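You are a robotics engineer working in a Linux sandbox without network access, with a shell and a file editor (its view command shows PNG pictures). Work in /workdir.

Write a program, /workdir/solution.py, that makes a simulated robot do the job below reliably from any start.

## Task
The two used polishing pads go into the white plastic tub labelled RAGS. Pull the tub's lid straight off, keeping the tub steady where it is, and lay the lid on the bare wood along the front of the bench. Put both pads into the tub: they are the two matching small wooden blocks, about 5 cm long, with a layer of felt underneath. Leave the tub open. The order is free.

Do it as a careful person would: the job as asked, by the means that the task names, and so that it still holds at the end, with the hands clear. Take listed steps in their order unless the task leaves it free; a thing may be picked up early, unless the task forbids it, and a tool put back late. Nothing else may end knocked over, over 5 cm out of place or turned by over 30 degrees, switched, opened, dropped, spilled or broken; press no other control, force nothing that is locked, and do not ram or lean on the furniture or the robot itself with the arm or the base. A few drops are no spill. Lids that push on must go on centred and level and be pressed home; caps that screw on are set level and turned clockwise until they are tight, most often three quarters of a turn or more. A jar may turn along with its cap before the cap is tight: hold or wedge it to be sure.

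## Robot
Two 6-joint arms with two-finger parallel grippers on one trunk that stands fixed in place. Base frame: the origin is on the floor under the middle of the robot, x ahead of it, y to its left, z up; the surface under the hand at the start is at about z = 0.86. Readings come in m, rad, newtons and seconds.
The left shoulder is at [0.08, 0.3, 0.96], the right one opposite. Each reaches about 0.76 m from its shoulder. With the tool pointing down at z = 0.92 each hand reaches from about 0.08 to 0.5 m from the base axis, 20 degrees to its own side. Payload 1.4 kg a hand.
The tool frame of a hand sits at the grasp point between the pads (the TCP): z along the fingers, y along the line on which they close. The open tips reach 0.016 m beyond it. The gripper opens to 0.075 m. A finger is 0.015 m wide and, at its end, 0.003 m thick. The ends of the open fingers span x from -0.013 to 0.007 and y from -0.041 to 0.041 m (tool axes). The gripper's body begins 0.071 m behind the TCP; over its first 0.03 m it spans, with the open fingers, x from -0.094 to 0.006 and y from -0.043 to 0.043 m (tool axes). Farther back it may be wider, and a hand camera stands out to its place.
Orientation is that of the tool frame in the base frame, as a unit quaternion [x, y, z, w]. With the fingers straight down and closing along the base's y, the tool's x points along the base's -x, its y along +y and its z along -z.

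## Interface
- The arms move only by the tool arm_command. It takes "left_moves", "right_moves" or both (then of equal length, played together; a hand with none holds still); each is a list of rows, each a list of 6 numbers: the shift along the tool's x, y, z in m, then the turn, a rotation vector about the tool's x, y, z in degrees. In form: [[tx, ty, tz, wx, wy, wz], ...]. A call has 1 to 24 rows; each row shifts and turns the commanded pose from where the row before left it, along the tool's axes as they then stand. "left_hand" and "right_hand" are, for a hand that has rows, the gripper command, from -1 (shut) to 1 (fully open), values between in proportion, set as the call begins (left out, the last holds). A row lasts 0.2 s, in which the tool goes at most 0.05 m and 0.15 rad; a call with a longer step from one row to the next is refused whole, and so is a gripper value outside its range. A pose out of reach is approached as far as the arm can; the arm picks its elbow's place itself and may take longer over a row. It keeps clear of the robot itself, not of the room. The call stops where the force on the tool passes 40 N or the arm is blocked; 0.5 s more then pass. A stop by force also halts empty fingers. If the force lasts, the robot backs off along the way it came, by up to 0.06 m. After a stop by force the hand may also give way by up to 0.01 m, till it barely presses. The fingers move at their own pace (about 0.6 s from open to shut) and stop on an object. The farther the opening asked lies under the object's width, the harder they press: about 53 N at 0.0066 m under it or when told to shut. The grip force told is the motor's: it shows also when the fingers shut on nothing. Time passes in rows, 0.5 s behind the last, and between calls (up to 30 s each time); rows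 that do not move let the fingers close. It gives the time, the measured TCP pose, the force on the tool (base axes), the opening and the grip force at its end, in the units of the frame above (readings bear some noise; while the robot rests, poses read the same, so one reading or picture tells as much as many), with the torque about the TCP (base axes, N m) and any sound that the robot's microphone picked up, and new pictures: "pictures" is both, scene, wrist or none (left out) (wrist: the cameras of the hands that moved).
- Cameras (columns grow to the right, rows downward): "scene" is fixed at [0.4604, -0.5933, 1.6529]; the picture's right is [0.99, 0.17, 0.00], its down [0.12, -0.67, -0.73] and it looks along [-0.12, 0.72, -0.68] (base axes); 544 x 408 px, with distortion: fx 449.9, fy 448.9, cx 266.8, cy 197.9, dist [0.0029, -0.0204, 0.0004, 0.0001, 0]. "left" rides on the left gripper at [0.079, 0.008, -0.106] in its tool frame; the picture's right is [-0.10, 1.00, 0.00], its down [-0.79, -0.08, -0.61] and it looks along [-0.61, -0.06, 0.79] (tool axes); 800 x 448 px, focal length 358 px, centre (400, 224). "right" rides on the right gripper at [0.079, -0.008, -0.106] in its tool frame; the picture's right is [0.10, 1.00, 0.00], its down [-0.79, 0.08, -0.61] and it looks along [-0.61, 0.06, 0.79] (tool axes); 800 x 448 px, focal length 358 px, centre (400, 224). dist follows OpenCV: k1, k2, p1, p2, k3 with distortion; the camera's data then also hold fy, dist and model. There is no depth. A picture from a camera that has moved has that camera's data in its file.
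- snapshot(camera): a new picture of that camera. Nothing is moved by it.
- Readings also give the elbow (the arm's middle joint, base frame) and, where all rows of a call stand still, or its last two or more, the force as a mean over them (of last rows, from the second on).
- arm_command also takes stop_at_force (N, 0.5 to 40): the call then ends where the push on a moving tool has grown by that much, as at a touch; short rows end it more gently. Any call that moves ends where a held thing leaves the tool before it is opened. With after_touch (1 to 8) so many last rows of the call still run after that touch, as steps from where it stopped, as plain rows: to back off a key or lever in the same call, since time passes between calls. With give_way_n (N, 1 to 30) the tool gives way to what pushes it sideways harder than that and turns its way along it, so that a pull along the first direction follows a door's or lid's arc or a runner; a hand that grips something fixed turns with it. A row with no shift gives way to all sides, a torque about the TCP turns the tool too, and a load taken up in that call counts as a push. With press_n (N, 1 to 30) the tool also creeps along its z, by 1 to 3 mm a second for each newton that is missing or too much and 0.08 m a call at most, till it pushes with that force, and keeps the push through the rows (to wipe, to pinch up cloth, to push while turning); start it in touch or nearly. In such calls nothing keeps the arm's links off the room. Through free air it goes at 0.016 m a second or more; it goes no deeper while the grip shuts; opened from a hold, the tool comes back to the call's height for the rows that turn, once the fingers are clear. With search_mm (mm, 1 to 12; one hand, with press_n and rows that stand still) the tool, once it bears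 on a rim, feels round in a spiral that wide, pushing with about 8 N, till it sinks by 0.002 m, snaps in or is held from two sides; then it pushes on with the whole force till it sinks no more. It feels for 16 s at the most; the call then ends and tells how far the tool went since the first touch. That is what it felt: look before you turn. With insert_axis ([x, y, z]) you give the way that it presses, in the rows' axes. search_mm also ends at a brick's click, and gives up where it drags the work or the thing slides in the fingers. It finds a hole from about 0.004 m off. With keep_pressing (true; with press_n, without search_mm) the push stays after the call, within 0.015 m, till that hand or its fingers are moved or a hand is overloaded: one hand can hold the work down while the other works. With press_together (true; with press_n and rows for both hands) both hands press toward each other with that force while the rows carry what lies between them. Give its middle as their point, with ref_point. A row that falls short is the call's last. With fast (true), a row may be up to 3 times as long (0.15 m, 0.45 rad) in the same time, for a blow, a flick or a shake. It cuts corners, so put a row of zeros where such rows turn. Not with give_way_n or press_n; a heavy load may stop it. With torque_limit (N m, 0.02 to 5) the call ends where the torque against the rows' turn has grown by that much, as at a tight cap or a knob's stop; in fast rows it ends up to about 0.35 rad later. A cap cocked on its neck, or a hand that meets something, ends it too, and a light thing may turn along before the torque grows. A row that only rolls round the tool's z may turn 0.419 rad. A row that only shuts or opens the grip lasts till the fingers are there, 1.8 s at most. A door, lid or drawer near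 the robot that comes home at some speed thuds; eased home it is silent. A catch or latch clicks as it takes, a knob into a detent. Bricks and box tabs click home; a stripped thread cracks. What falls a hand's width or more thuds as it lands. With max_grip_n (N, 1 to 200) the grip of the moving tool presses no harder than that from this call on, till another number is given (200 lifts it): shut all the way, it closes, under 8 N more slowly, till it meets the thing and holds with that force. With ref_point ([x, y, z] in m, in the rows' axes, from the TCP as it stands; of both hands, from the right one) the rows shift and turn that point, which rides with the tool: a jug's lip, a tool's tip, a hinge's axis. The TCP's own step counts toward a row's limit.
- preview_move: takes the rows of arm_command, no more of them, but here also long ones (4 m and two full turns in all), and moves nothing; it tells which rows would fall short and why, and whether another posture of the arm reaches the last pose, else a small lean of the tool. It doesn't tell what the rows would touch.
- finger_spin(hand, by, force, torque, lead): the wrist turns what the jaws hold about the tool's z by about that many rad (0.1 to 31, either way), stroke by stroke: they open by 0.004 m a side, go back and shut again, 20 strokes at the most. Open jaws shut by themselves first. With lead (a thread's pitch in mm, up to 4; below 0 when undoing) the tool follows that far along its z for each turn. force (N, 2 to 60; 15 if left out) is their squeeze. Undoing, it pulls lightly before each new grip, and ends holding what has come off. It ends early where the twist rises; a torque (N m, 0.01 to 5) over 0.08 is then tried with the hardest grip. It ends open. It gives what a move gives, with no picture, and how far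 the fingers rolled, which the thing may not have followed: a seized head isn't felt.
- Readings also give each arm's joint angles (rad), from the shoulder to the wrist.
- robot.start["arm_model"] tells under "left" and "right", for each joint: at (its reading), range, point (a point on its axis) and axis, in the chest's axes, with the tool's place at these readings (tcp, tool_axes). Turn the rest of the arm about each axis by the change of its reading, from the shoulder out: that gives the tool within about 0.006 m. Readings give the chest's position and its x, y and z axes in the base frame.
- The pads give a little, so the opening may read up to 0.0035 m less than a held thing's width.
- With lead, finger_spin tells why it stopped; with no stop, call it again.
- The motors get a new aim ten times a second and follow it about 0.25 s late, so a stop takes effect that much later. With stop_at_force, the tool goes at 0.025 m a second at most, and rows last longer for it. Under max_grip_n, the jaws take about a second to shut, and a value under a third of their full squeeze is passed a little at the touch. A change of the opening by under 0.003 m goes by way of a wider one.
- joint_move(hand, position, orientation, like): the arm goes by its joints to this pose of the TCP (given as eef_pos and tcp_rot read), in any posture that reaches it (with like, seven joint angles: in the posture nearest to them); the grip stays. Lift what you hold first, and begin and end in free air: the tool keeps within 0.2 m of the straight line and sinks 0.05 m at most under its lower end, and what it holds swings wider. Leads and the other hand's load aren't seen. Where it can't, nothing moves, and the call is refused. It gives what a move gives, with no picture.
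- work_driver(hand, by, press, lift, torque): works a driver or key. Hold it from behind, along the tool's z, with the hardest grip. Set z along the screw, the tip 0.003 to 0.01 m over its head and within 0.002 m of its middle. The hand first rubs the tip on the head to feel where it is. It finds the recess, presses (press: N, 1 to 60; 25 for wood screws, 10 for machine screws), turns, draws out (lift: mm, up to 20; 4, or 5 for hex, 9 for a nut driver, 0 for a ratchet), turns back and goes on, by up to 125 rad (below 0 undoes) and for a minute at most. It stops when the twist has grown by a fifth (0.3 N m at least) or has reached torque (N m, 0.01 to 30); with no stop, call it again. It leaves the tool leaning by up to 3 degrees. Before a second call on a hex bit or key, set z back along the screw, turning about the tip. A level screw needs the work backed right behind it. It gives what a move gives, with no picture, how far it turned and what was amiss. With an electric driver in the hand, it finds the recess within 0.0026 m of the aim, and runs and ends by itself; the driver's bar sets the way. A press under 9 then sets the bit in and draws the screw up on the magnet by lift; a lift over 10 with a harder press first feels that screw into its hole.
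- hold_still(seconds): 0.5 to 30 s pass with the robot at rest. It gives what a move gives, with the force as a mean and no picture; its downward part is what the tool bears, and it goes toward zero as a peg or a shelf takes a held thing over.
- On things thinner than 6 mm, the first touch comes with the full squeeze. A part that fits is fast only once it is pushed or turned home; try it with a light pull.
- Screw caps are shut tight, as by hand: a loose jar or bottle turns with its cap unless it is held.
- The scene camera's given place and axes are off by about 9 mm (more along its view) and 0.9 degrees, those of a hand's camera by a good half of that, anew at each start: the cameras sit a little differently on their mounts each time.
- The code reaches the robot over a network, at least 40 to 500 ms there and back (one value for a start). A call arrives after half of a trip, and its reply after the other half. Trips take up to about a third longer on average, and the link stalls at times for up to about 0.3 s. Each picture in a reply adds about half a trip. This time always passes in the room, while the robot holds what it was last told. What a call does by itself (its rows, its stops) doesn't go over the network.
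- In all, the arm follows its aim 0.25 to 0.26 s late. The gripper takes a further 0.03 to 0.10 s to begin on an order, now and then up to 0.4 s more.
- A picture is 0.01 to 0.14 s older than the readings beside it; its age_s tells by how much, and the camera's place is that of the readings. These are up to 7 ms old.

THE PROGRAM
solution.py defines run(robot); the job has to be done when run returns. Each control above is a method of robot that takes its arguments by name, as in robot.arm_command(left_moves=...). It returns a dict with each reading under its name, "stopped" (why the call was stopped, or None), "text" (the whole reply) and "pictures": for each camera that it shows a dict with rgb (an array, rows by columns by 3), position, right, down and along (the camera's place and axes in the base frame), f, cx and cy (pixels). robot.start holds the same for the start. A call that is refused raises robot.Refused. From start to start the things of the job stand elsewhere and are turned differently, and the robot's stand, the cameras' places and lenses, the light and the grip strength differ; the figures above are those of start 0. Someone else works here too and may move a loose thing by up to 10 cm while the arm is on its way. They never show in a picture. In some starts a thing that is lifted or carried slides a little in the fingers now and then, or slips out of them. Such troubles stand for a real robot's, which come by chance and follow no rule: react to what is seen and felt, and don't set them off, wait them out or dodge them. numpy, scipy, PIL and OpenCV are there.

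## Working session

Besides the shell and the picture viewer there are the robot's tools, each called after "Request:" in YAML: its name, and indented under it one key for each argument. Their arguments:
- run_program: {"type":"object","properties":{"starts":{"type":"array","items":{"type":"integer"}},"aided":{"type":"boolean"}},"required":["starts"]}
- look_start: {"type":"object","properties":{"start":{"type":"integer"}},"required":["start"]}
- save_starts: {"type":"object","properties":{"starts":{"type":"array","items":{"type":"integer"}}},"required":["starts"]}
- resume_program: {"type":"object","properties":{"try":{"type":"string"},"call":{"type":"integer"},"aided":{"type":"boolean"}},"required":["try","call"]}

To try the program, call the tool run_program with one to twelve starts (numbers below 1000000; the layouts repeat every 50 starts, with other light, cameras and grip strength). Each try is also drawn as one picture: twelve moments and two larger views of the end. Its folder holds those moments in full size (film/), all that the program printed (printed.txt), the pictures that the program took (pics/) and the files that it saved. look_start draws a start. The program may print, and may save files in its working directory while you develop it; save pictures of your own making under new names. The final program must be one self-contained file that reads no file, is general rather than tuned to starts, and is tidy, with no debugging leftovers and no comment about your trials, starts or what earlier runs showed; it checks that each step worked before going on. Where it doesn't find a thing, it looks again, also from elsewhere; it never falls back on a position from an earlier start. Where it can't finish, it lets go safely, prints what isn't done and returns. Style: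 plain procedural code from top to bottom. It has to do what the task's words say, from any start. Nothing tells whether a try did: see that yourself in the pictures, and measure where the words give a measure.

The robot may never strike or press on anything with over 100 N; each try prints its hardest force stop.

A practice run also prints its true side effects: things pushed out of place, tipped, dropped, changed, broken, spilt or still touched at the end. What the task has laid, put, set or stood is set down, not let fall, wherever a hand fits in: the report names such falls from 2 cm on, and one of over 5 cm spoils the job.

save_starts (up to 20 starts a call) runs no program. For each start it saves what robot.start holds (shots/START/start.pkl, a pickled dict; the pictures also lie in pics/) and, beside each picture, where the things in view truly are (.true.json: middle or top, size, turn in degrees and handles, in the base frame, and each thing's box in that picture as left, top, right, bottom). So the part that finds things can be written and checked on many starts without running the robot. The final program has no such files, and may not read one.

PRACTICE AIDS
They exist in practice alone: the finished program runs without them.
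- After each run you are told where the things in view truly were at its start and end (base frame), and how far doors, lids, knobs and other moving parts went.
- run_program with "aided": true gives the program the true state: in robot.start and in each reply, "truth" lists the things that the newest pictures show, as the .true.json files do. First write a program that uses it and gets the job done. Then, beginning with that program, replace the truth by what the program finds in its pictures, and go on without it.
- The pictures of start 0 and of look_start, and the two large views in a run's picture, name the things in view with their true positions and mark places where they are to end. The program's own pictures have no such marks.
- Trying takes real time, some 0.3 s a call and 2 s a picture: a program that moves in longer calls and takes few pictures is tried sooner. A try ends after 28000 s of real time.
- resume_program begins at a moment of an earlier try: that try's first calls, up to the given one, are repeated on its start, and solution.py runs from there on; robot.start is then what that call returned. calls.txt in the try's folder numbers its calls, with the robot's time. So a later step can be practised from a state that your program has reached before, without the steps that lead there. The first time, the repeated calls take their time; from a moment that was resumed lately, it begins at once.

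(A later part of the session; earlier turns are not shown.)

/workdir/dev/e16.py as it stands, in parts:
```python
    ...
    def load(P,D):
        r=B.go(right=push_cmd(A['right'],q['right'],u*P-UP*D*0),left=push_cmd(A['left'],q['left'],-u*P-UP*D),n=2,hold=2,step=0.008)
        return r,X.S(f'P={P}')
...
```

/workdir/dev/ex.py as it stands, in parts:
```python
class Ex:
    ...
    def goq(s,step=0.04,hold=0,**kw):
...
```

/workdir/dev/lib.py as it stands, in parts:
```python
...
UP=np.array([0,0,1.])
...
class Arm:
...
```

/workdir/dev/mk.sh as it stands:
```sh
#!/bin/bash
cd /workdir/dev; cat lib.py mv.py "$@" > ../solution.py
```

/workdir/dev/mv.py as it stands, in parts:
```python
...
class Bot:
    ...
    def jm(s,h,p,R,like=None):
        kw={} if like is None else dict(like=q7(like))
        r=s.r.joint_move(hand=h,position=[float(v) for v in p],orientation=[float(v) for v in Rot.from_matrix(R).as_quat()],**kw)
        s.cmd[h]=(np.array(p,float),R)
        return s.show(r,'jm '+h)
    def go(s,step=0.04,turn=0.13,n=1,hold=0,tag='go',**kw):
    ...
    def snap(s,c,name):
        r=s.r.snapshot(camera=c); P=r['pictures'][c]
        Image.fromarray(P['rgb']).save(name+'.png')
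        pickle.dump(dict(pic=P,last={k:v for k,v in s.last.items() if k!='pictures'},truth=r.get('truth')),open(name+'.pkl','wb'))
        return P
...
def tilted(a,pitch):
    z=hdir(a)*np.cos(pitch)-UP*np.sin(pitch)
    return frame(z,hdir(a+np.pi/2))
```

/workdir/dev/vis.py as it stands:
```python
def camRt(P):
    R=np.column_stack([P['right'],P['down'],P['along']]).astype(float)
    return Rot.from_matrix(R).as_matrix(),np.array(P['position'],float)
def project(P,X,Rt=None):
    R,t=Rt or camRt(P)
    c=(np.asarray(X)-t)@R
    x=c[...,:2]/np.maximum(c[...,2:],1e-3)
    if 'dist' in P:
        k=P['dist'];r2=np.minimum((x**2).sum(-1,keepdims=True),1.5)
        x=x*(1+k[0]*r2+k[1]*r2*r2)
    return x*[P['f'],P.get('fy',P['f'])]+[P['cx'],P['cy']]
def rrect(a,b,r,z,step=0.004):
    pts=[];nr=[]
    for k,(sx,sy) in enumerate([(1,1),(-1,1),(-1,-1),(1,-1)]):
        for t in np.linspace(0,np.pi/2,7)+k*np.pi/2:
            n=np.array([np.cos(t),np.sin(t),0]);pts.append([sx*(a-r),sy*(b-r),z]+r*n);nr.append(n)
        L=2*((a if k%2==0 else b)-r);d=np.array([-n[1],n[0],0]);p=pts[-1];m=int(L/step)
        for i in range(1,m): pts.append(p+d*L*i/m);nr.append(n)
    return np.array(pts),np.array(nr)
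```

```bash
cd /workdir; for f in e15 e16 e18 e19; do echo "#### $f"; cat dev/$f.py; done; cat tab.py; python3 tab.py
```

```text
#### e15
def run(robot):
    X=Ex(robot,0,[0.524,0.17,0],-88);B=X.B;A=X.A
    al=np.radians(92);u=hdir(al);t=np.cross(UP,u)
    RA=rv(-t*0.1)@frame(u,UP)
    RB=rv(t*0.1)@frame(hdir(np.radians(-46)),-UP)
    a=X.c-u*0.064+UP*0.997; b=X.c+u*0.066+UP*0.997
    print([A['right'].ik(a-RA@TIP,RA),A['left'].ik(b-RB@TIP,RB)],RA[:,2],RB[:,2])
    B.go(left=(B.cmd['left'][0]+[-0.06,0,0.1],tilted(0,1.2)),right=(B.cmd['right'][0]+[-0.03,0,0.1],tilted(0,1.2)),left_hand=-0.8,right_hand=-0.8)
    X.goq(left=(b-RB[:,2]*0.09+UP*0.02,RB),right=(a-RA[:,2]*0.10+UP*0.02,RA))
    B.go(right=(a-RA[:,2]*0.06,RA),left=(b-RB[:,2]*0.06,RB),step=0.01,hold=2)
    ea=X.locate('right');eb=X.locate('left')
    X.reach('right',a-u*0.025,RA,ea,n=2);X.reach('left',b+u*0.025,RB,eb,n=2)
    ea=X.locate('right');eb=X.locate('left')
    X.reach('right',a-u*0.01,RA,ea,n=2);X.reach('left',b+u*0.01,RB,eb,n=2)
    X.reach('right',a,RA,ea,n=1);X.reach('left',b,RB,eb,n=1);X.S()
    B.snap('left','pb');B.snap('right','pa')
    pickle.dump(B.cmd,open('cmd.pkl','wb'))
#### e16
def run(robot):
    X=Ex(robot,0,[0.524,0.17,0],-88);B=X.B;A=X.A
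    B.cmd=pickle.load(open('/workdir/runs/019_start0/cmd.pkl','rb'))
    u=hdir(np.radians(90))
    q={h:X.q(h) for h in A}
    def load(P,D):
        r=B.go(right=push_cmd(A['right'],q['right'],u*P-UP*D*0),left=push_cmd(A['left'],q['left'],-u*P-UP*D),n=2,hold=2,step=0.008)
        return r,X.S(f'P={P}')
    for P in (3,6,10,14): load(P,1)
    B.snap('right','p0')
    for g in (-0.65,-0.5,-0.35):
        r=B.go(right=(None,None),right_hand=g,hold=3)
        print([l for l in r['text'].split('\n') if not l.startswith(('left','right','chest','t:'))])
        X.S(f'g={g}');B.snap('right',f'p{-g}')
    r=B.go(right=(None,None),right_hand=-0.7,hold=3);X.S()
    load(7,1);load(0,0)
    B.snap('right','pa')
    pickle.dump(B.cmd,open('cmd.pkl','wb'))
#### e18
def run(robot):
    X=Ex(robot,0,[0.527,0.175,0],-90);B=X.B;A=X.A
    B.cmd=pickle.load(open('/workdir/runs/020_start0/cmd.pkl','rb'))
    u=hdir(np.radians(90));RA=frame(u,UP);a=X.c-u*0.064+UP*1.0135
    def lid(tag):
        r=robot.snapshot(camera='scene');t=truth(r,'white tub lid');L=B.last
        print(tag,t and (t['centre'],t['yaw'],t['tilt']),L['right_eef_pos'],L['right_gripper_width'],L.get('right_mean force'),L.get('heard'))
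    B.go(right=(B.cmd['right'][0]-u*0.03,None),left=(B.cmd['left'][0]+u*0.004,None),step=0.01)
    B.go(right=(B.cmd['right'][0]+UP*0.017-u*0.02,RA),right_hand=-0.3,hold=2)
    e=X.locate('right');X.reach('right',a-u*0.012,RA,e,n=3);X.reach('right',a+u*0.002,RA,e,n=1);X.S()
    B.go(right=(None,None),right_hand=-1,hold=4);lid('pinch')
    B.go(right=(B.cmd['right'][0]+UP*0.04,None),step=0.01,hold=1);lid('up');B.snap('right','up')
    B.go(left=(B.cmd['left'][0]-B.cmd['left'][1][:,2]*0.1,None))
    R0=frame(hdir(0),UP);y=np.array([0,1.,0])
    tip=np.array([0.44,-0.42,0.868])-e[0]*[0,0,1]
    R1=rv(y*0.48)@R0
    X.goq(right=(tip+UP*0.12-R1@TIP,R1),step=0.025);lid('over')
    B.go(right=(tip+UP*0.05-R1@TIP,R1),step=0.01,hold=2);lid('edge');B.snap('right','edge')
    B.go(right=(None,None),right_hand=-0.62,hold=2);lid('fork')
    B.go(right=(tip+UP*0.007-R1@TIP,R1),step=0.006,hold=2);lid('down');B.snap('right','down')
    R2=rv(y*0.95)@R0;low=TIP+[0,-0.015,0]
    B.go(right=(tip-R2@low-[0.006,0,0],R2),right_hand=-0.2,turn=0.06,hold=2);lid('steep');B.snap('right','steep')
    B.go(right=(B.cmd['right'][0]-R2[:,2]*0.08,None),step=0.015);lid('away')
    pickle.dump(B.cmd,open('cmd.pkl','wb'))
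#### e19
def run(robot):
    X=Ex(robot,0,[0.529,0.176,0],-89);B=X.B;A=X.A
    B.cmd=pickle.load(open('/workdir/runs/022_start0/cmd.pkl','rb'))
    def lid(tag):
        r=robot.snapshot(camera='scene');t=truth(r,'white tub lid');L=B.last
        print(tag,t and (t['centre'],t['yaw'],t['tilt']),L['right_eef_pos'],L['right_gripper_width'],L.get('right_mean force'),L.get('heard'))
    R0=frame(hdir(0),UP);y=np.array([0,1.,0])
    tip=np.array([0.44,-0.42,0.868-0.0047])
    R1=rv(y*0.48)@R0
    B.cmd['right']=(tip+UP*0.05-R1@TIP,R1)
    for z in (0.035,0.02,0.008,-0.002):
        B.go(right=(tip+UP*z-R1@TIP,R1),step=0.005,hold=2);lid(z)
    B.snap('right','down')
    B.go(right=(None,None),right_hand=-0.5,hold=2);lid('fork')
    R2=rv(y*0.95)@R0;low=TIP+[0,-0.012,0]
    B.go(right=(tip-R2@low-[0.012,0,0],R2),turn=0.06,hold=2);lid('steep')
    B.go(right=(B.cmd['right'][0]-R2[:,2]*0.12,None),step=0.015);lid('away')
    for k,(p,yw) in enumerate([((0.523,-0.16),135),((0.426,-0.061),110)]):
        R=frame(-UP,hdir(np.radians(yw-180+90)))
        X.goq(right=(np.r_[p,0.97],R),hold=2,right_hand=1);B.snap('right',f'pad{k}')
    X.goq(right=(np.array([0.42,0.0,1.09]),tilted(0.8,1.0)))
    X.goq(right=(np.array([0.53,0.17,1.06]),tilted(0.9,1.15)),hold=2);B.snap('right','tub');B.snap('scene','sc')
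    pickle.dump(B.cmd,open('cmd.pkl','wb'))
import json,pickle,glob,os
for s in sorted(int(x) for x in os.listdir('shots')):
    T={}
    for c in ['scene','left','right']:
        for t in json.load(open(f'shots/{s}/pics/000_{c}.true.json'))['things']: T.setdefault(t['name'],t)
    d=pickle.load(open(f'shots/{s}/start.pkl','rb'))
    o=f'{s:2d} '
    for n in ['white tub','white tub lid','felt oil pad','felt wax pad']:
        t=T.get(n)
        o+= f"{t['centre']} {t['yaw']} {t['size'] if n!='felt wax pad' else ''}| " if t else 'none |'
    print(o, d['pictures']['scene']['position'], T.get('oil dish',{}).get('centre'))
 0 [0.524, 0.17, 0.935] -88.0 [0.128, 0.094, 0.15]| [0.524, 0.17, 1.014] -88.0 [0.136, 0.1, 0.007]| [0.523, -0.16, 0.874] 135.0 [0.052, 0.032, 0.028]| [0.426, -0.061, 0.874] 110.0 |  [ 0.4604 -0.5933  1.6529] [0.695, 0.23, 0.874]
 1 [0.504, 0.07, 0.935] -154.0 [0.128, 0.094, 0.15]| [0.504, 0.07, 1.014] -154.0 [0.136, 0.1, 0.007]| [0.55, -0.181, 0.874] -114.0 [0.052, 0.032, 0.028]| [0.471, -0.132, 0.874] 111.0 |  [0.1179 0.3957 1.7545] [0.695, 0.23, 0.874]
 2 [0.565, 0.066, 0.935] 94.0 [0.128, 0.094, 0.15]| [0.565, 0.066, 1.014] 94.0 [0.136, 0.1, 0.007]| [0.597, -0.25, 0.874] -179.0 [0.052, 0.032, 0.028]| [0.414, -0.122, 0.874] -165.0 |  [0.2689 0.4826 1.8024] [0.695, 0.13, 0.874]
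 3 [0.549, 0.024, 0.935] -73.0 [0.128, 0.094, 0.15]| [0.549, 0.024, 1.014] -73.0 [0.136, 0.1, 0.007]| [0.604, -0.259, 0.874] -95.0 [0.052, 0.032, 0.028]| [0.521, -0.281, 0.874] 28.0 |  [0.203  0.5728 1.6606] [0.695, 0.18, 0.874]
 4 [0.532, 0.184, 0.935] 119.0 [0.128, 0.094, 0.15]| [0.532, 0.184, 1.014] 119.0 [0.136, 0.1, 0.007]| [0.561, -0.25, 0.874] 160.0 [0.052, 0.032, 0.028]| [0.434, -0.09, 0.874] -7.0 |  [ 0.9566 -0.1203  1.72  ] [0.695, 0.18, 0.874]
 5 [0.474, 0.119, 0.935] 94.0 [0.128, 0.094, 0.15]| [0.474, 0.119, 1.014] 94.0 [0.136, 0.1, 0.007]| [0.468, -0.272, 0.874] -156.0 [0.052, 0.032, 0.028]| [0.38, -0.024, 0.874] 99.0 |  [0.1525 0.5361 1.7322] [0.645, 0.18, 0.874]
 6 [0.546, -0.062, 0.935] 10.0 [0.128, 0.094, 0.15]| [0.546, -0.062, 1.014] 10.0 [0.136, 0.1, 0.007]| [0.52, -0.186, 0.874] -160.0 [0.052, 0.032, 0.028]| [0.413, -0.148, 0.874] 69.0 |  [ 0.8439 -0.5346  1.5218] [0.695, 0.13, 0.874]
 7 [0.546, 0.117, 0.935] -87.0 [0.128, 0.094, 0.15]| [0.546, 0.117, 1.014] -87.0 [0.136, 0.1, 0.007]| [0.556, -0.212, 0.874] -128.0 [0.052, 0.032, 0.028]| [0.402, -0.102, 0.874] -49.0 |  [0.4975 0.4583 1.7807] [0.695, 0.18, 0.874]
 8 [0.539, 0.138, 0.935] -141.0 [0.128, 0.094, 0.15]| [0.539, 0.138, 1.014] -141.0 [0.136, 0.1, 0.007]| [0.551, -0.169, 0.874] -137.0 [0.052, 0.032, 0.028]| [0.477, -0.147, 0.874] 161.0 |  [ 0.7281 -0.4755  1.6941] [0.695, 0.23, 0.874]
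 9 [0.539, 0.089, 0.935] 58.0 [0.128, 0.094, 0.15]| [0.539, 0.089, 1.014] 58.0 [0.136, 0.1, 0.007]| [0.578, -0.123, 0.874] -178.0 [0.052, 0.032, 0.028]| [0.42, -0.066, 0.874] -54.0 |  [ 0.0791 -0.3771  1.7514] [0.695, 0.13, 0.874]
10 [0.527, 0.224, 0.935] 104.0 [0.128, 0.094, 0.15]| [0.527, 0.224, 1.014] 104.0 [0.136, 0.1, 0.007]| [0.604, -0.078, 0.874] -100.0 [0.052, 0.032, 0.028]| [0.524, -0.118, 0.874] -126.0 |  [0.1845 0.5748 1.653 ] [0.695, 0.28, 0.874]
11 [0.479, 0.171, 0.935] 177.0 [0.128, 0.094, 0.15]| [0.479, 0.171, 1.014] 177.0 [0.136, 0.1, 0.007]| [0.483, -0.108, 0.874] -80.0 [0.052, 0.032, 0.028]| [0.484, -0.21, 0.874] 122.0 |  [1.0411 0.238  1.5247] None
12 [0.546, 0.145, 0.935] 150.0 [0.128, 0.094, 0.15]| [0.546, 0.145, 1.014] 150.0 [0.136, 0.1, 0.007]| [0.58, -0.135, 0.874] 87.0 [0.052, 0.032, 0.028]| [0.473, -0.099, 0.874] 90.0 |  [ 0.7633 -0.3568  1.7519] [0.695, 0.23, 0.874]
13 [0.54, 0.072, 0.935] -164.0 [0.128, 0.094, 0.15]| [0.54, 0.072, 1.014] -164.0 [0.136, 0.1, 0.007]| [0.586, -0.053, 0.874] -115.0 [0.052, 0.032, 0.028]| [0.45, -0.045, 0.874] 23.0 |  [ 0.8344 -0.2028  1.7643] [0.695, 0.23, 0.874]
14 [0.609, 0.063, 0.935] -11.0 [0.128, 0.094, 0.15]| [0.609, 0.063, 1.014] -11.0 [0.136, 0.1, 0.007]| [0.685, -0.065, 0.874] -164.0 [0.052, 0.032, 0.028]| [0.549, -0.109, 0.874] -127.0 |  [ 0.5855 -0.6207  1.6501] [0.795, 0.28, 0.874]
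15 [0.452, -0.003, 0.935] -33.0 [0.128, 0.094, 0.15]| [0.452, -0.003, 1.014] -33.0 [0.136, 0.1, 0.007]| [0.422, -0.263, 0.874] 90.0 [0.052, 0.032, 0.028]| [0.414, -0.135, 0.874] 145.0 |  [ 0.5569 -0.5861  1.6312] [0.645, 0.18, 0.874]
16 [0.485, 0.048, 0.935] -18.0 [0.128, 0.094, 0.15]| [0.485, 0.048, 1.014] -18.0 [0.136, 0.1, 0.007]| [0.545, -0.129, 0.874] -75.0 [0.052, 0.032, 0.028]| [0.412, -0.102, 0.874] -20.0 |  [-0.0064  0.4793  1.6445] [0.645, 0.18, 0.874]
17 [0.461, 0.195, 0.935] 167.0 [0.128, 0.094, 0.15]| [0.461, 0.195, 1.014] 167.0 [0.136, 0.1, 0.007]| [0.475, -0.159, 0.874] 134.0 [0.052, 0.032, 0.028]| [0.528, -0.037, 0.874] 98.0 |  [ 0.9079 -0.4863  1.5031] [0.645, 0.23, 0.874]
18 [0.497, 0.088, 0.935] -120.0 [0.128, 0.094, 0.15]| [0.497, 0.088, 1.014] -120.0 [0.136, 0.1, 0.007]| [0.482, -0.079, 0.874] 43.0 [0.052, 0.032, 0.028]| [0.379, -0.277, 0.874] -97.0 |  [ 0.8432 -0.1672  1.736 ] [0.645, 0.18, 0.874]
19 [0.528, -0.015, 0.935] -163.0 [0.128, 0.094, 0.15]| [0.528, -0.015, 1.014] -163.0 [0.136, 0.1, 0.007]| [0.577, -0.125, 0.874] 85.0 [0.052, 0.032, 0.028]| [0.421, -0.131, 0.874] -103.0 |  [0.8686 0.1816 1.7341] None
20 [0.542, 0.087, 0.935] -109.0 [0.128, 0.094, 0.15]| [0.542, 0.087, 1.014] -109.0 [0.136, 0.1, 0.007]| [0.58, -0.065, 0.874] -12.0 [0.052, 0.032, 0.028]| [0.457, -0.178, 0.874] 122.0 |  [0.0207 0.454  1.6558] [0.695, 0.28, 0.874]
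21 [0.487, -0.035, 0.935] -140.0 [0.128, 0.094, 0.15]| [0.487, -0.035, 1.014] -140.0 [0.136, 0.1, 0.007]| [0.472, -0.2, 0.874] -175.0 [0.052, 0.032, 0.028]| [0.537, -0.166, 0.874] 92.0 |  [1.0007 0.0591 1.6459] None
22 [0.529, 0.268, 0.935] 162.0 [0.128, 0.094, 0.15]| [0.529, 0.268, 1.014] 162.0 [0.136, 0.1, 0.007]| [0.552, 0.041, 0.874] -160.0 [0.052, 0.032, 0.028]| [0.589, -0.046, 0.874] 55.0 |  [0.2799 0.5264 1.7356] [0.695, 0.28, 0.874]
23 [0.491, 0.05, 0.935] -115.0 [0.128, 0.094, 0.15]| [0.491, 0.05, 1.014] -115.0 [0.136, 0.1, 0.007]| [0.498, -0.124, 0.874] 135.0 [0.052, 0.032, 0.028]| [0.415, -0.104, 0.874] -162.0 |  [ 0.9096 -0.2567  1.6483] [0.645, 0.23, 0.874]
24 [0.525, 0.17, 0.935] -139.0 [0.128, 0.094, 0.15]| [0.525, 0.17, 1.014] -139.0 [0.136, 0.1, 0.007]| [0.58, -0.203, 0.874] 86.0 [0.052, 0.032, 0.028]| [0.469, -0.132, 0.874] 104.0 |  [0.8962 0.5215 1.5005] None
25 [0.484, 0.003, 0.935] 99.0 [0.128, 0.094, 0.15]| [0.484, 0.003, 1.014] 99.0 [0.136, 0.1, 0.007]| [0.447, -0.129, 0.874] 134.0 [0.052, 0.032, 0.028]| [0.531, -0.267, 0.874] 53.0 |  [0.2719 0.6479 1.6406] [0.645, 0.13, 0.874]
26 [0.507, 0.127, 0.935] -62.0 [0.128, 0.094, 0.15]| [0.507, 0.127, 1.014] -62.0 [0.136, 0.1, 0.007]| [0.569, -0.152, 0.874] 164.0 [0.052, 0.032, 0.028]| [0.433, -0.142, 0.874] -105.0 |  [ 0.8716 -0.3348  1.6651] [0.695, 0.28, 0.874]
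27 [0.564, 0.064, 0.935] -101.0 [0.128, 0.094, 0.15]| [0.564, 0.064, 1.014] -101.0 [0.136, 0.1, 0.007]| [0.523, -0.092, 0.874] 165.0 [0.052, 0.032, 0.028]| [0.591, -0.125, 0.874] 82.0 |  [1.1306 0.0949 1.5414] None
28 [0.526, 0.101, 0.935] 10.0 [0.128, 0.094, 0.15]| [0.526, 0.101, 1.014] 10.0 [0.136, 0.1, 0.007]| [0.516, -0.067, 0.874] 119.0 [0.052, 0.032, 0.028]| [0.413, -0.082, 0.874] 34.0 |  [ 0.214  -0.554   1.6797] [0.695, 0.18, 0.874]
29 [0.513, 0.145, 0.935] 93.0 [0.128, 0.094, 0.15]| [0.513, 0.145, 1.014] 93.0 [0.136, 0.1, 0.007]| [0.406, -0.235, 0.874] 159.0 [0.052, 0.032, 0.028]| [0.443, -0.111, 0.874] -76.0 |  [0.9395 0.3262 1.5777] None
```

View /workdir/start0/pics/000_scene.png

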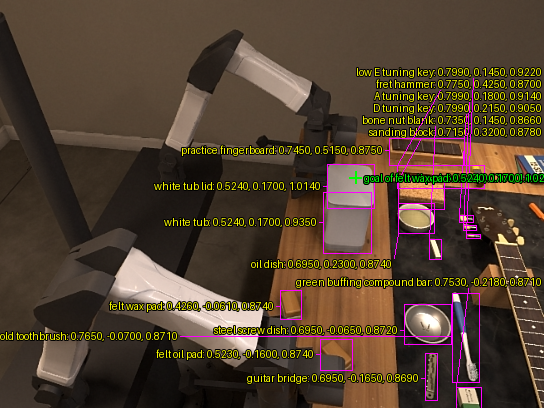

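```bash
cd /workdir; cat dev/mont.py; python3 dev/mont.py m.png 4 544 $(for i in 1 2 3 4 5 6 7 8 9 10 11 12; do echo shots/$i/pics/000_scene.png; done); cat shots/0/pics/000_scene.true.json | head -c 3000; cat dev/t9.py
```

```text
import sys
from PIL import Image, ImageDraw
out,cols,w=sys.argv[1],int(sys.argv[2]),int(sys.argv[3])
ims=[Image.open(f).convert('RGB') for f in sys.argv[4:]]
ims=[i.resize((w,int(i.height*w/i.width)),Image.LANCZOS) for i in ims]
h=max(i.height for i in ims)
W=Image.new('RGB',(w*cols,h*((len(ims)+cols-1)//cols)))
for k,i in enumerate(ims):
    ImageDraw.Draw(i).text((3,3),'/'.join(sys.argv[4+k].split('/')[-2:]),fill=(255,255,0))
    W.paste(i,(w*(k%cols),h*(k//cols)))
W.save(out)
{"time_s": 0.0, "things": [{"name": "white tub", "centre": [0.524, 0.17, 0.935], "size": [0.128, 0.094, 0.15], "yaw": -88.0, "tilt": 0, "foot_top_z": [0.86, 1.01], "box": [323, 192, 371, 253]}, {"name": "felt oil pad", "centre": [0.523, -0.16, 0.874], "size": [0.052, 0.032, 0.028], "yaw": 135.0, "tilt": 0, "foot_top_z": [0.86, 0.888], "box": [320, 339, 352, 370]}, {"name": "felt wax pad", "centre": [0.426, -0.061, 0.874], "size": [0.052, 0.032, 0.028], "yaw": 110.0, "tilt": 0, "foot_top_z": [0.86, 0.888], "box": [280, 290, 301, 319]}, {"name": "white tub lid", "centre": [0.524, 0.17, 1.014], "size": [0.136, 0.1, 0.007], "yaw": -88.0, "tilt": 0, "foot_top_z": [1.01, 1.017], "box": [327, 164, 374, 208]}, {"name": "oil dish", "centre": [0.695, 0.23, 0.874], "size": [0.086, 0.086, 0.022], "yaw": -90.0, "tilt": 0, "foot_top_z": [0.863, 0.885], "box": [398, 203, 434, 233]}, {"name": "sanding block", "centre": [0.715, 0.32, 0.878], "size": [0.11, 0.062, 0.03], "yaw": -2.0, "tilt": 0, "foot_top_z": [0.863, 0.893], "box": [398, 180, 444, 209]}, {"name": "guitar bridge", "centre":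 [0.695, -0.165, 0.869], "size": [0.013, 0.09, 0.013], "yaw": -10.0, "tilt": 0, "foot_top_z": [0.863, 0.876], "box": [425, 353, 437, 400]}, {"name": "green buffing compound bar", "centre": [0.753, -0.218, 0.871], "size": [0.064, 0.029, 0.016], "yaw": -84.0, "tilt": 0, "foot_top_z": [0.863, 0.879], "box": [456, 387, 481, 411]}, {"name": "bone nut blank", "centre": [0.735, 0.145, 0.866], "size": [0.054, 0.011, 0.007], "yaw": -82.0, "tilt": 0, "foot_top_z": [0.863, 0.87], "box": [429, 239, 441, 259]}, {"name": "steel screw dish", "centre": [0.695, -0.065, 0.872], "size": [0.088, 0.088, 0.018], "yaw": -90.0, "tilt": 0, "foot_top_z": [0.863, 0.881], "box": [404, 304, 451, 344]}, {"name": "practice fingerboard", "centre": [0.745, 0.515, 0.875], "size": [0.07, 0.2, 0.031], "yaw": -90.0, "tilt": 0, "foot_top_z": [0.86, 0.891], "box": [389, 138, 464, 165]}, {"name": "D tuning key", "centre": [0.799, 0.215, 0.905], "handles": [[0.797, 0.215, 0.905]], "moves": "turns", "axis": [-1.0, 0.0, 0.0], "pivot": [0.817, 0.215, 0.906], "now": -0.0, "shut_open": [0.0, 360.0], "box": [459, 215, 473, 222]}, {"name": "A tuning key", "centre": [0.799, 0.18, 0.914], "handles": [[0.797, 0.18, 0.914]], "moves": "turns", "axis": [-1.0, 0.0, 0.0], "pivot": [0.817, 0.18, 0.914], "now": -0.0, "shut_open": [0.0, 360.0], "box": [463, 225, 476, 230]}, {"name": "fret hammer", "centre": [0.775, 0.425, 0.87], "size": [0.22, 0.076, 0.021], "yaw": 0.0, "tilt": 0, "foot_top_z": [0.859, 0.881], "box": [397, 165, 484, 188]}, {"name": "low E tuning key", "centre": [0.799, 0.145, 0.922], "handles": [[0.797, 0.145, 0.922]], "moves": "turns", "axis": [-1.0, 0.0, 0.0], "pivot": [0.817, 0.145, 0.922], "now": -0.0, "shut_open": [0.0, 360.0], "box": [466, 234, 480, 238]}, {"name": "old toothbrush", "centre": [0.765, -0.07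, 0.871], "size": [0.19, 0.015, 0.017], "yaw": -88.0, "tilt": 0, "foot_top_z": [0.863, 0.88], "handles": [[0.764exec(open('lib.py').read());exec(open('mv.py').read());exec(open('vis.py').read());exec(open('fit.py').read())
from multiprocessing import Pool
st=pickle.load(open('/workdir/shots/0/start.pkl','rb'))
A={h:Arm(st,h) for h in ('left','right')}
LIM=np.array([12,12,12,1.9,2.3,2.])
def test(h,tip,R,f):
    az=np.arctan2(tip[1]-(0.3 if h=='left' else -0.3),tip[0]-0.06)
    q,e,m=A[h].ik(tip-R@TIP,R,[-az,0.5,1.8,-0.3,1.57,0])
    if e>1e-3 or m<0.05: return None
    p,R,P,ax=A[h].fk(q);tau=np.cross(ax,tip-P)@f
    return 1/np.abs(tau/LIM).max(),q
def one(a):
    x,y,yaw=a;c=np.array([x,y,0.99]);out=[]
    for k in range(4):
        al=np.radians((yaw+90*k+180)%360-180)
        if abs(al)>2.2: continue
        u=hdir(al);half=(0.064,0.047)[k%2]
        for h,g in (('right','left'),('left','right')):
            if (h=='right')!=(al>0): continue
            sp=[]
            for ob in (0,-15,15,-30,30):
                for s in (1,-1):
                    r=test(h,c-u*half,frame(hdir(al+np.radians(ob))+UP*0.06,UP*s),u)
                    if r: sp.append((abs(ob),ob,s,r[0]))
            if not sp: continue
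            best=(0,)
            for ob in range(-75,76,15):
              for pit in (0,20,40,55):
                R0=tilted(al+np.pi+np.radians(ob),np.radians(pit))
                if -R0[:,2]@u<0.25: continue
                for roll in (0,90,-90):
                    r=test(g,c+u*half,R0@rv([0,0,np.radians(roll)]),-u)
                    if r and r[0]>best[0]: best=(round(r[0],1),ob,pit,roll)
            out.append((best[0],h[0],round(np.degrees(al)),min(sp)[1],best[1:]))
    return a,max(out) if out else None
jobs=[(x,y,yaw) for x,y in [(0.46,0.0),(0.46,0.2),(0.53,-0.06),(0.53,0.1),(0.53,0.27),(0.61,0.06),(0.6,0.2)] for yaw in range(0,90,15)]
with Pool(8) as p:
    for a,r in p.map(one,jobs): print(a,r)
```

View /workdir/m.png

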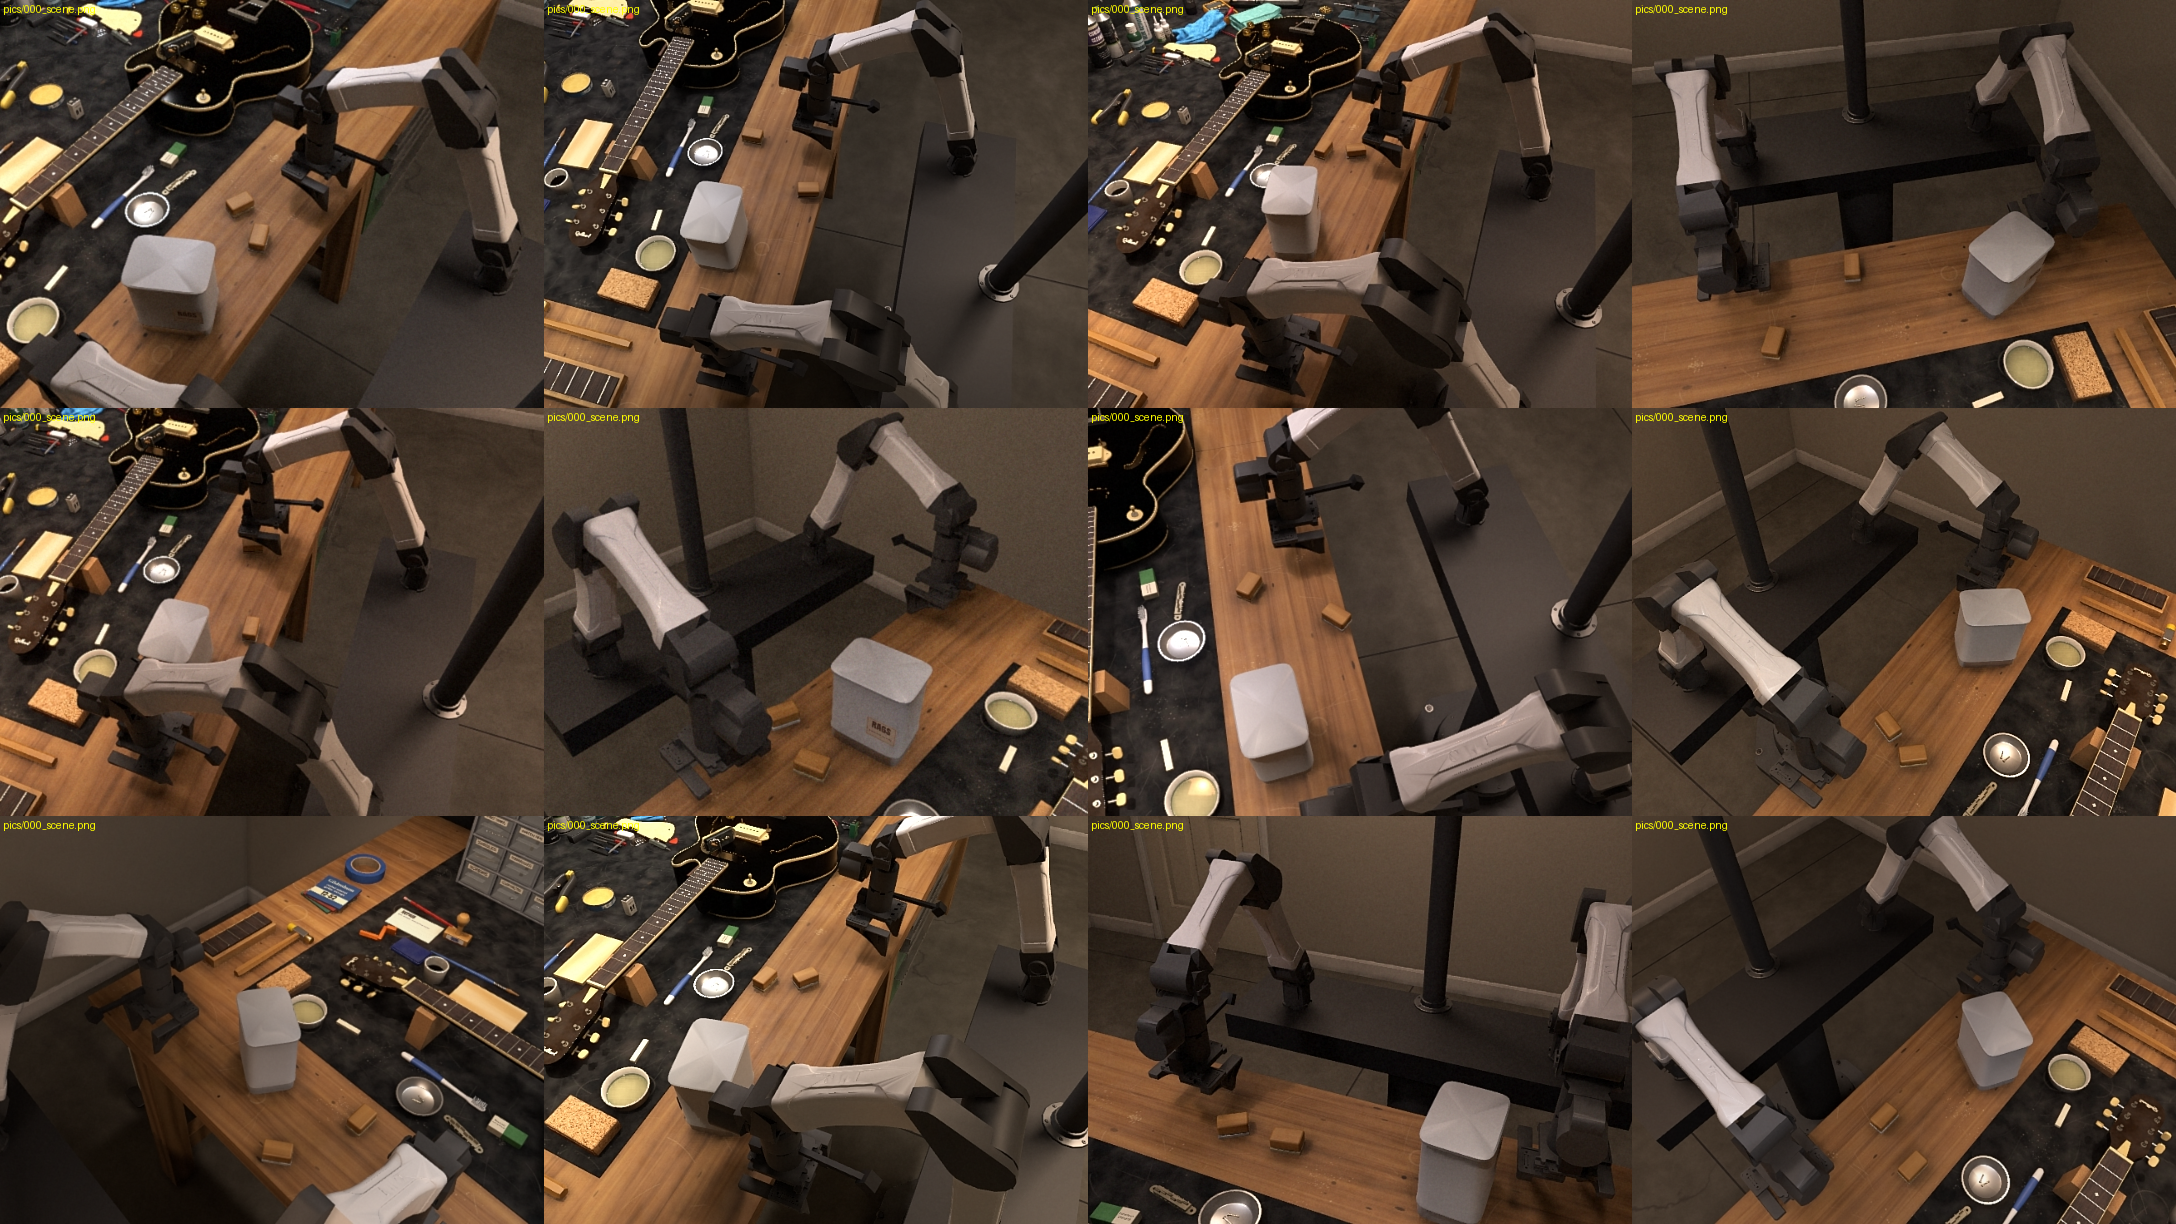

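```bash
cd /workdir; python3 - <<'E'
import pickle,json,numpy as np
np.set_printoptions(precision=4,suppress=True,linewidth=150)
for n in (0,7):
    s=pickle.load(open(f'shots/{n}/start.pkl','rb'))
    for h in ('left','right'):
        m=s['arm_model'][h];print(n,h,s['chest position'])
        print(np.c_[m['at'],m['range'],m['point'],m['axis']],m['tcp'],m['tool_axes'])
print(s.keys())
T=json.load(open('shots/0/pics/000_scene.true.json'))
print([k for k in T]);
for t in T['things']:
    if 'goal' in json.dumps(t): print(t)
print({k:v for k,v in T.items() if k!='things'})
E
cat runs/023_start0/calls.txt | tail -22 | cut -c1-150
```

```text
0 left [0.0001, 0.0001, 0.9599]
[[ 0.0049 -2.5831  3.0194  0.06    0.3    -0.0409  0.      0.     -1.    ]
 [ 0.4643 -1.5359  2.0595  0.08    0.2999  0.      0.0049  1.      0.    ]
 [ 0.      0.      0.      0.08    0.2999  0.      0.      0.      0.    ]
 [ 1.6235  0.0349  3.0543  0.1982  0.2993  0.236   0.0049  1.      0.    ]
 [ 1.0542 -1.5359  1.5359  0.4409  0.2981  0.1671  0.0049  1.      0.    ]
 [ 1.5738  0.0349  3.1067  0.4803  0.2979  0.0931  1.     -0.0049 -0.0003]
 [-0.0056 -2.0595  2.0595  0.4408  0.2982  0.0578  0.0003 -0.0029  1.    ]] [0.3968, 0.2991, -0.0732] [[-0.9999, 0.0104, 0.0004], [0.0104, 0.9999, 0.0029], [-0.0003, 0.0029, -1.0]]
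0 right [0.0001, 0.0001, 0.9599]
[[ 0.0044 -2.5831  3.0194  0.06   -0.3    -0.0409  0.      0.      1.    ]
 [ 0.4655 -1.5359  2.0595  0.08   -0.2999  0.     -0.0044  1.      0.    ]
 [ 0.      0.      0.      0.08   -0.2999  0.      0.      0.      0.    ]
 [ 1.6275  0.0349  3.0543  0.1985 -0.2994  0.2359 -0.0044  1.      0.    ]
 [ 1.058  -1.5359  1.5359  0.4408 -0.2983  0.1657 -0.0044  1.      0.    ]
 [ 1.5771  0.0349  3.1067  0.4796 -0.2982  0.0913 -0.9999 -0.0044  0.0096]
 [-0.0045 -2.0595  2.0595  0.4397 -0.2986  0.0564 -0.0095 -0.0064 -0.9999]] [0.3945, -0.2998, -0.0742] [[-0.9999, -0.0089, 0.0096], [-0.009, 0.9999, -0.0063], [-0.0095, -0.0064, -0.9999]]
7 left [-0.0, -0.0, 0.96]
[[ 0.0049 -2.5831  3.0194  0.06    0.3    -0.0409  0.      0.     -1.    ]
 [ 0.4613 -1.5359  2.0595  0.08    0.2999  0.      0.0049  1.      0.    ]
 [ 0.      0.      0.      0.08    0.2999  0.      0.      0.      0.    ]
 [ 1.6153  0.0349  3.0543  0.1975  0.2993  0.2364  0.0049  1.      0.    ]
 [ 1.0725 -1.5359  1.5359  0.4409  0.2981  0.1702  0.0049  1.      0.    ]
 [ 1.579   0.0349  3.1067  0.4798  0.2979  0.0959  1.     -0.0049 -0.0076]
 [-0.0045 -2.0595  2.0595  0.4401  0.2984  0.0609  0.0075 -0.0082  0.9999]] [0.3951, 0.2999, -0.0698] [[-0.9999, 0.0094, 0.0076], [0.0095, 0.9999, 0.0081], [-0.0075, 0.0082, -0.9999]]
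7 right [-0.0, -0.0, 0.96]
[[-0.0049 -2.5831  3.0194  0.06   -0.3    -0.0409  0.      0.      1.    ]
 [ 0.4658 -1.5359  2.0595  0.08   -0.3001  0.      0.0048  1.      0.    ]
 [ 0.      0.      0.      0.08   -0.3001  0.      0.      0.      0.    ]
 [ 1.6284  0.0349  3.0543  0.1986 -0.3006  0.2359  0.0048  1.      0.    ]
 [ 1.0423 -1.5359  1.5359  0.4408 -0.3018  0.1654  0.0048  1.      0.    ]
 [ 1.5776  0.0349  3.1067  0.4807 -0.302   0.0916 -1.      0.0048 -0.0051]
 [-0.0054 -2.0595  2.0595  0.4413 -0.3021  0.0561  0.0051 -0.0068 -1.    ]] [0.398, -0.303, -0.0752] [[-1.0, -0.0006, -0.0051], [-0.0005, 1.0, -0.0068], [0.0051, -0.0068, -1.0]]
dict_keys(['stopped', 'text', 't', 'left_eef_pos', 'left_tcp_rot', 'left_wrist_force', 'left_torque', 'left_gripper_width', 'left_grip_force', 'left_joint angles', 'left_elbow', 'right_eef_pos', 'right_tcp_rot', 'right_wrist_force', 'right_torque', 'right_gripper_width', 'right_grip_force', 'right_joint angles', 'right_elbow', 'chest position', 'chest axes', 'pictures', 'arm_model'])
['time_s', 'things']
{'time_s': 0.0}
59 77.6 s snapshot
60 79.6 s arm_command
61 79.7 s snapshot
62 81.5 s arm_command
63 81.6 s snapshot
64 83.3 s arm_command
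65 83.5 s snapshot
66 83.7 s snapshot
67 85.4 s arm_command
68 85.5 s snapshot
69 88.3 s arm_command
70 88.4 s snapshot
71 90.9 s arm_command
72 91.1 s snapshot
73 94.5 s arm_command
74 94.6 s snapshot
75 96.9 s arm_command
76 97.0 s snapshot
77 101.0 s arm_command
78 102.9 s arm_command
79 103.0 s snapshot
80 103.4 s snapshot
```

```bash
cd /workdir/dev; cat > kin.py <<'E'
SIDE={'left':1,'right':-1}
LO=np.array([-2.5,-1.536,0.035,-1.536,-1.536,-2.06]);HI=np.array([2.5,2.06,3.05,1.536,1.536,2.06])
def spin(axis,a):
    a=np.asarray(a,float);R=np.zeros(a.shape+(3,3));i,j=(axis+1)%3,(axis+2)%3
    R[...,axis,axis]=1;R[...,i,i]=R[...,j,j]=np.cos(a);R[...,j,i]=np.sin(a);R[...,i,j]=-np.sin(a)
    return R
WR=np.array([0.044,0,0.1663])
def fk(h,q):
    q=np.asarray(q,float);Z=spin(2,q[...,0]);a=np.cumsum(q[...,1:4],-1)-[0,0.2404,0]
    links=np.stack([np.sin(a),0*a,np.cos(a)],-1)*np.array([0.264,0.2523,0.074])[:,None]
    P=np.concatenate([np.zeros(q.shape[:-1]+(1,3)),np.cumsum(links,-2)],-2)+[0.02,0,0]
    P=P@np.swapaxes(Z,-1,-2)+[0.06,0.3*SIDE[h],0.96]
    R=Z@spin(1,a[...,2])@spin(0,q[...,4])@spin(2,q[...,5])
    return P[...,3,:]+R@WR,R,P
def ik(h,p,R):
    W=p-R@WR-[0.06,0.3*SIDE[h],0.96];az=np.arctan2(W[...,1],W[...,0]);M=spin(2,-az)@R
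    th=np.arctan2(M[...,0,2],M[...,2,2])%(2*np.pi)
    r=np.hypot(W[...,0],W[...,1])-0.02-0.074*np.sin(th);z=W[...,2]-0.074*np.cos(th)
    c=(r*r+z*z-0.264**2-0.2523**2)/(2*0.264*0.2523);e=np.arccos(np.clip(c,-1,1))
    a=np.arctan2(r,z)-np.arctan2(0.2523*np.sin(e),0.264+0.2523*np.cos(e))
    q=np.stack([az,a,e+0.2404,th-a-e-0.2404,-np.arcsin(np.clip(M[...,1,2],-1,1)),np.arctan2(M[...,1,0],M[...,1,1])],-1)
    return q,np.minimum(np.minimum(q-LO,HI-q).min(-1),e-0.25)
E
cat > t11.py <<'E'
for f in 'lib mv vis fit kin'.split(): exec(open(f+'.py').read())
st=pickle.load(open('/workdir/shots/0/start.pkl','rb'))
rng=np.random.default_rng(0)
for h in SIDE:
    A=Arm(st,h)
    for i in range(4):
        q=A.at+rng.normal(0,0.4,6);p,R=A.fk(q)[:2]
        q2,m=ik(h,p,R);print(q,q2,m,np.abs(fk(h,q2)[0]-p).max())
# reach for pad pick
for pad,yaw in [((0.523,-0.16),135),((0.426,-0.061),110)]:
  for k in range(4):
    for pit in (90,75,60,50):
        R=tilted(np.radians(yaw+90*k),np.radians(pit));q,m=ik('right',np.r_[pad,0.88],R)
        if m>0: print(pad,(yaw+90*k+180)%360-180,pit,q,m)
for az in (45,60,90):
  for pit in (40,50,60):
    R=tilted(np.radians(az),np.radians(pit));print(az,pit,ik('right',np.array([0.53,0.17,1.0]),R))
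E
python3 t11.py
```

```text
[0.0552 0.4114 1.8797 1.0961 1.3595 0.139 ] [-0.0548  0.4119  1.8798  1.0956  0.2113 -0.1387] 0.44038585501906935 1.1102230246251565e-16
[0.5265 0.8431 1.342  0.548  1.3245 0.0109] [-0.5262  0.8434  1.3423  0.5475  0.2465 -0.0107] 0.8519070987891986 1.1102230246251565e-16
[-0.9251  0.3767  1.1251  0.7613  1.3561 -0.1321] [0.9251 0.3771 1.1254 0.7606 0.2148 0.132 ] 0.6350056494449434 0.0
[0.1695 0.8813 1.5721 1.6008 1.3077 0.135 ] [-0.1692  0.8816  1.5721  1.6004  0.2629 -0.1349] -0.06441984930137434 1.1102230246251565e-16
[0.3657 0.5031 1.3301 0.6893 1.394  0.0835] [ 0.3659  0.5036  1.3302  0.6889 -0.1767  0.0836] 0.8397700427495731 1.1102230246251565e-16
[-0.3995  0.3818  1.5638  1.2744  1.6629  0.1376] [-0.3992  0.3819  1.5644  1.2738  0.0922  0.1379] 0.26221334987154243 0.0
[-0.2572  0.4136  1.9411  1.6554  1.0735  0.601 ] [-0.2568  0.4139  1.9414  1.6548 -0.4975  0.6013] -0.11883323789965661 5.551115123125783e-17
[0.5427 0.778  1.7333 0.9325 2.1603 0.7796] [0.5427 0.7786 1.733  0.9322 0.5896 0.7795] 0.6037558671196623 1.1102230246251565e-16
(0.523, -0.16) 135 90 [ 0.3772  0.82    1.0697  1.2518 -0.     -1.979 ] 0.0810296360723235
(0.523, -0.16) -45 90 [0.2169 1.1219 0.507  1.5127 0.     1.0023] 0.016553095189950295
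(0.523, -0.16) -45 75 [0.2946 0.8708 0.9588 1.1864 0.2303 1.0655] 0.3495944862916349
(0.523, -0.16) -45 60 [0.3793 0.7403 1.217  0.96   0.4772 1.1099] 0.5759658523370614
(0.523, -0.16) -45 50 [0.4363 0.6878 1.352  0.8223 0.6485 1.1272] 0.713682776420282
(0.523, -0.16) 45 75 [ 0.2931  0.8274  1.0419  1.0405 -0.1226 -0.478 ] 0.4955335208077922
(0.523, -0.16) 45 60 [ 0.2458  0.596   1.4805  0.6052 -0.2598 -0.4785] 0.9307981626588282
(0.523, -0.16) 45 50 [ 0.2114  0.4926  1.7109  0.3243 -0.3565 -0.4599] 1.1794522479449903
(0.426, -0.061) 110 90 [ 0.674   0.7457  1.1991  1.1967 -0.     -1.2458] 0.3392937927137585
(0.426, -0.061) 110 75 [ 0.5773  0.6685  1.3071  1.1054 -0.2549 -1.3348] 0.4305530433445304
(0.426, -0.061) 110 60 [ 0.4761  0.6366  1.384   1.0479 -0.519  -1.4244] 0.4880731009355386
(0.426, -0.061) 110 50 [ 0.4106  0.6419  1.417   1.0311 -0.6965 -1.4906] 0.5048943755821005
(0.426, -0.061) -70 90 [0.4785 0.659  1.3453 1.1373 0.     1.7002] 0.35976690549808255
(0.426, -0.061) -70 75 [0.5797 0.7088 1.2397 1.2543 0.2547 1.8093] 0.2507443107608225
(0.426, -0.061) -70 60 [0.6762 0.8129 1.0884 1.4238 0.4932 1.9443] 0.11224375422857436
(0.426, -0.061) 20 90 [0.5576 0.9061 0.9153 1.3203 0.     0.2086] 0.21571181495199743
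(0.426, -0.061) 20 75 [0.5788 0.6098 1.4122 0.8644 0.059  0.2221] 0.6716139485072652
(0.426, -0.061) 20 60 [0.6045 0.3992 1.7878 0.4451 0.1267 0.2224] 1.0909116002464643
(0.426, -0.061) 20 50 [0.6239 0.2974 2.0058 0.1591 0.1754 0.2128] 1.044244655103467
45 40 (array([ 0.7854,  1.1341,  0.2404,  0.8944, -0.    ,  0.    ]), np.float64(-0.25))
45 50 (array([ 0.7854,  1.1219,  0.2404,  1.0811,  0.    , -0.    ]), np.float64(-0.25))
45 60 (array([ 0.7854,  1.1232,  0.2404,  1.2544,  0.    , -0.    ]), np.float64(-0.25))
60 40 (array([ 0.7403,  1.1359,  0.2404,  0.9163, -0.2335, -0.2009]), np.float64(-0.25))
60 50 (array([ 0.7535,  1.1233,  0.2404,  1.1012, -0.1872, -0.2277]), np.float64(-0.25))
60 60 (array([ 0.7666,  1.1242,  0.2404,  1.2705, -0.1389, -0.2446]), np.float64(-0.25))
90 40 (array([ 0.6681,  1.1487,  0.2404,  1.1165, -0.6452, -0.6836]), np.float64(-0.25))
90 50 (array([ 0.7012,  1.1349,  0.2404,  1.2701, -0.5134, -0.7369]), np.float64(-0.25))
90 60 (array([ 0.7351,  1.1326,  0.2404,  1.3992, -0.38  , -0.7639]), np.float64(-0.25))
```

```bash
cd /workdir/dev; grep locate ../runs/019_start0/printed.txt; cat > e20.py <<'E'
def run(robot):
    X=Ex(robot,0,[0.529,0.176,0],-89);B=X.B
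    def pads(tag):
        r=robot.snapshot(camera='scene');L=B.last
        print(tag,[(t['centre'],t['tilt']) for t in r['truth'] if 'pad' in t['name'] or t['name']=='white tub'],L['left_eef_pos'],L['left_gripper_width'],L.get('heard'))
    B.jm('right',[0.36,-0.3,1.02],tilted(0,1.0))
    R=tilted(np.radians(-70),np.radians(62))
    B.jm('left',[0.33,0.15,1.08],tilted(-0.8,0.9))
    p=np.array([0.426,-0.061,0.884])
    X.goq(left=(p-R[:,2]*0.12,R),left_hand=1,hold=2);B.snap('left','a')
    B.go(left=(p-R[:,2]*0.05,R),hold=2,step=0.015);B.snap('left','b')
    B.go(left=(p+UP*0.005,R),hold=2,step=0.01);B.snap('left','c');pads('at')
    B.go(left=(None,None),left_hand=-1,hold=4);pads('shut');B.snap('left','d')
    B.go(left=(p+[-0.04,0,0.19],tilted(np.radians(-60),0.7)),step=0.02,hold=1);pads('up')
    R=tilted(np.radians(-25),np.radians(50))
    print(ik('left',np.array([0.529,0.176,1.07]),R))
    X.goq(left=(np.array([0.529,0.176,1.07]),R),hold=2,step=0.02);pads('over');B.snap('left','e')
    B.go(left=([0.529,0.176,1.02],R),hold=2,step=0.01);pads('in');B.snap('left','f')
    r=B.go(left=(None,None),left_hand=-0.0,hold=3);pads('let go');B.snap('left','g')
    B.go(left=([0.50,0.18,1.08],R),hold=2,step=0.01);B.snap('left','h')
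E
./mk.sh vis.py fit.py ex.py kin.py e20.py
```

```text
  locate right 0.64 139 [-18.1  -8.8   4.8] [ 1.1 -2.1 -0.7]
  locate left 0.53 79 [ 1.2 -2.3  0. ] [-0.  -1.3  1.1]
  locate right 0.45 88 [-16.9 -11.    5.7] [ 1.5 -0.9  1. ]
  locate left 0.6 68 [-4.7  0.2  2.5] [-0.6 -1.2  1.2]
```

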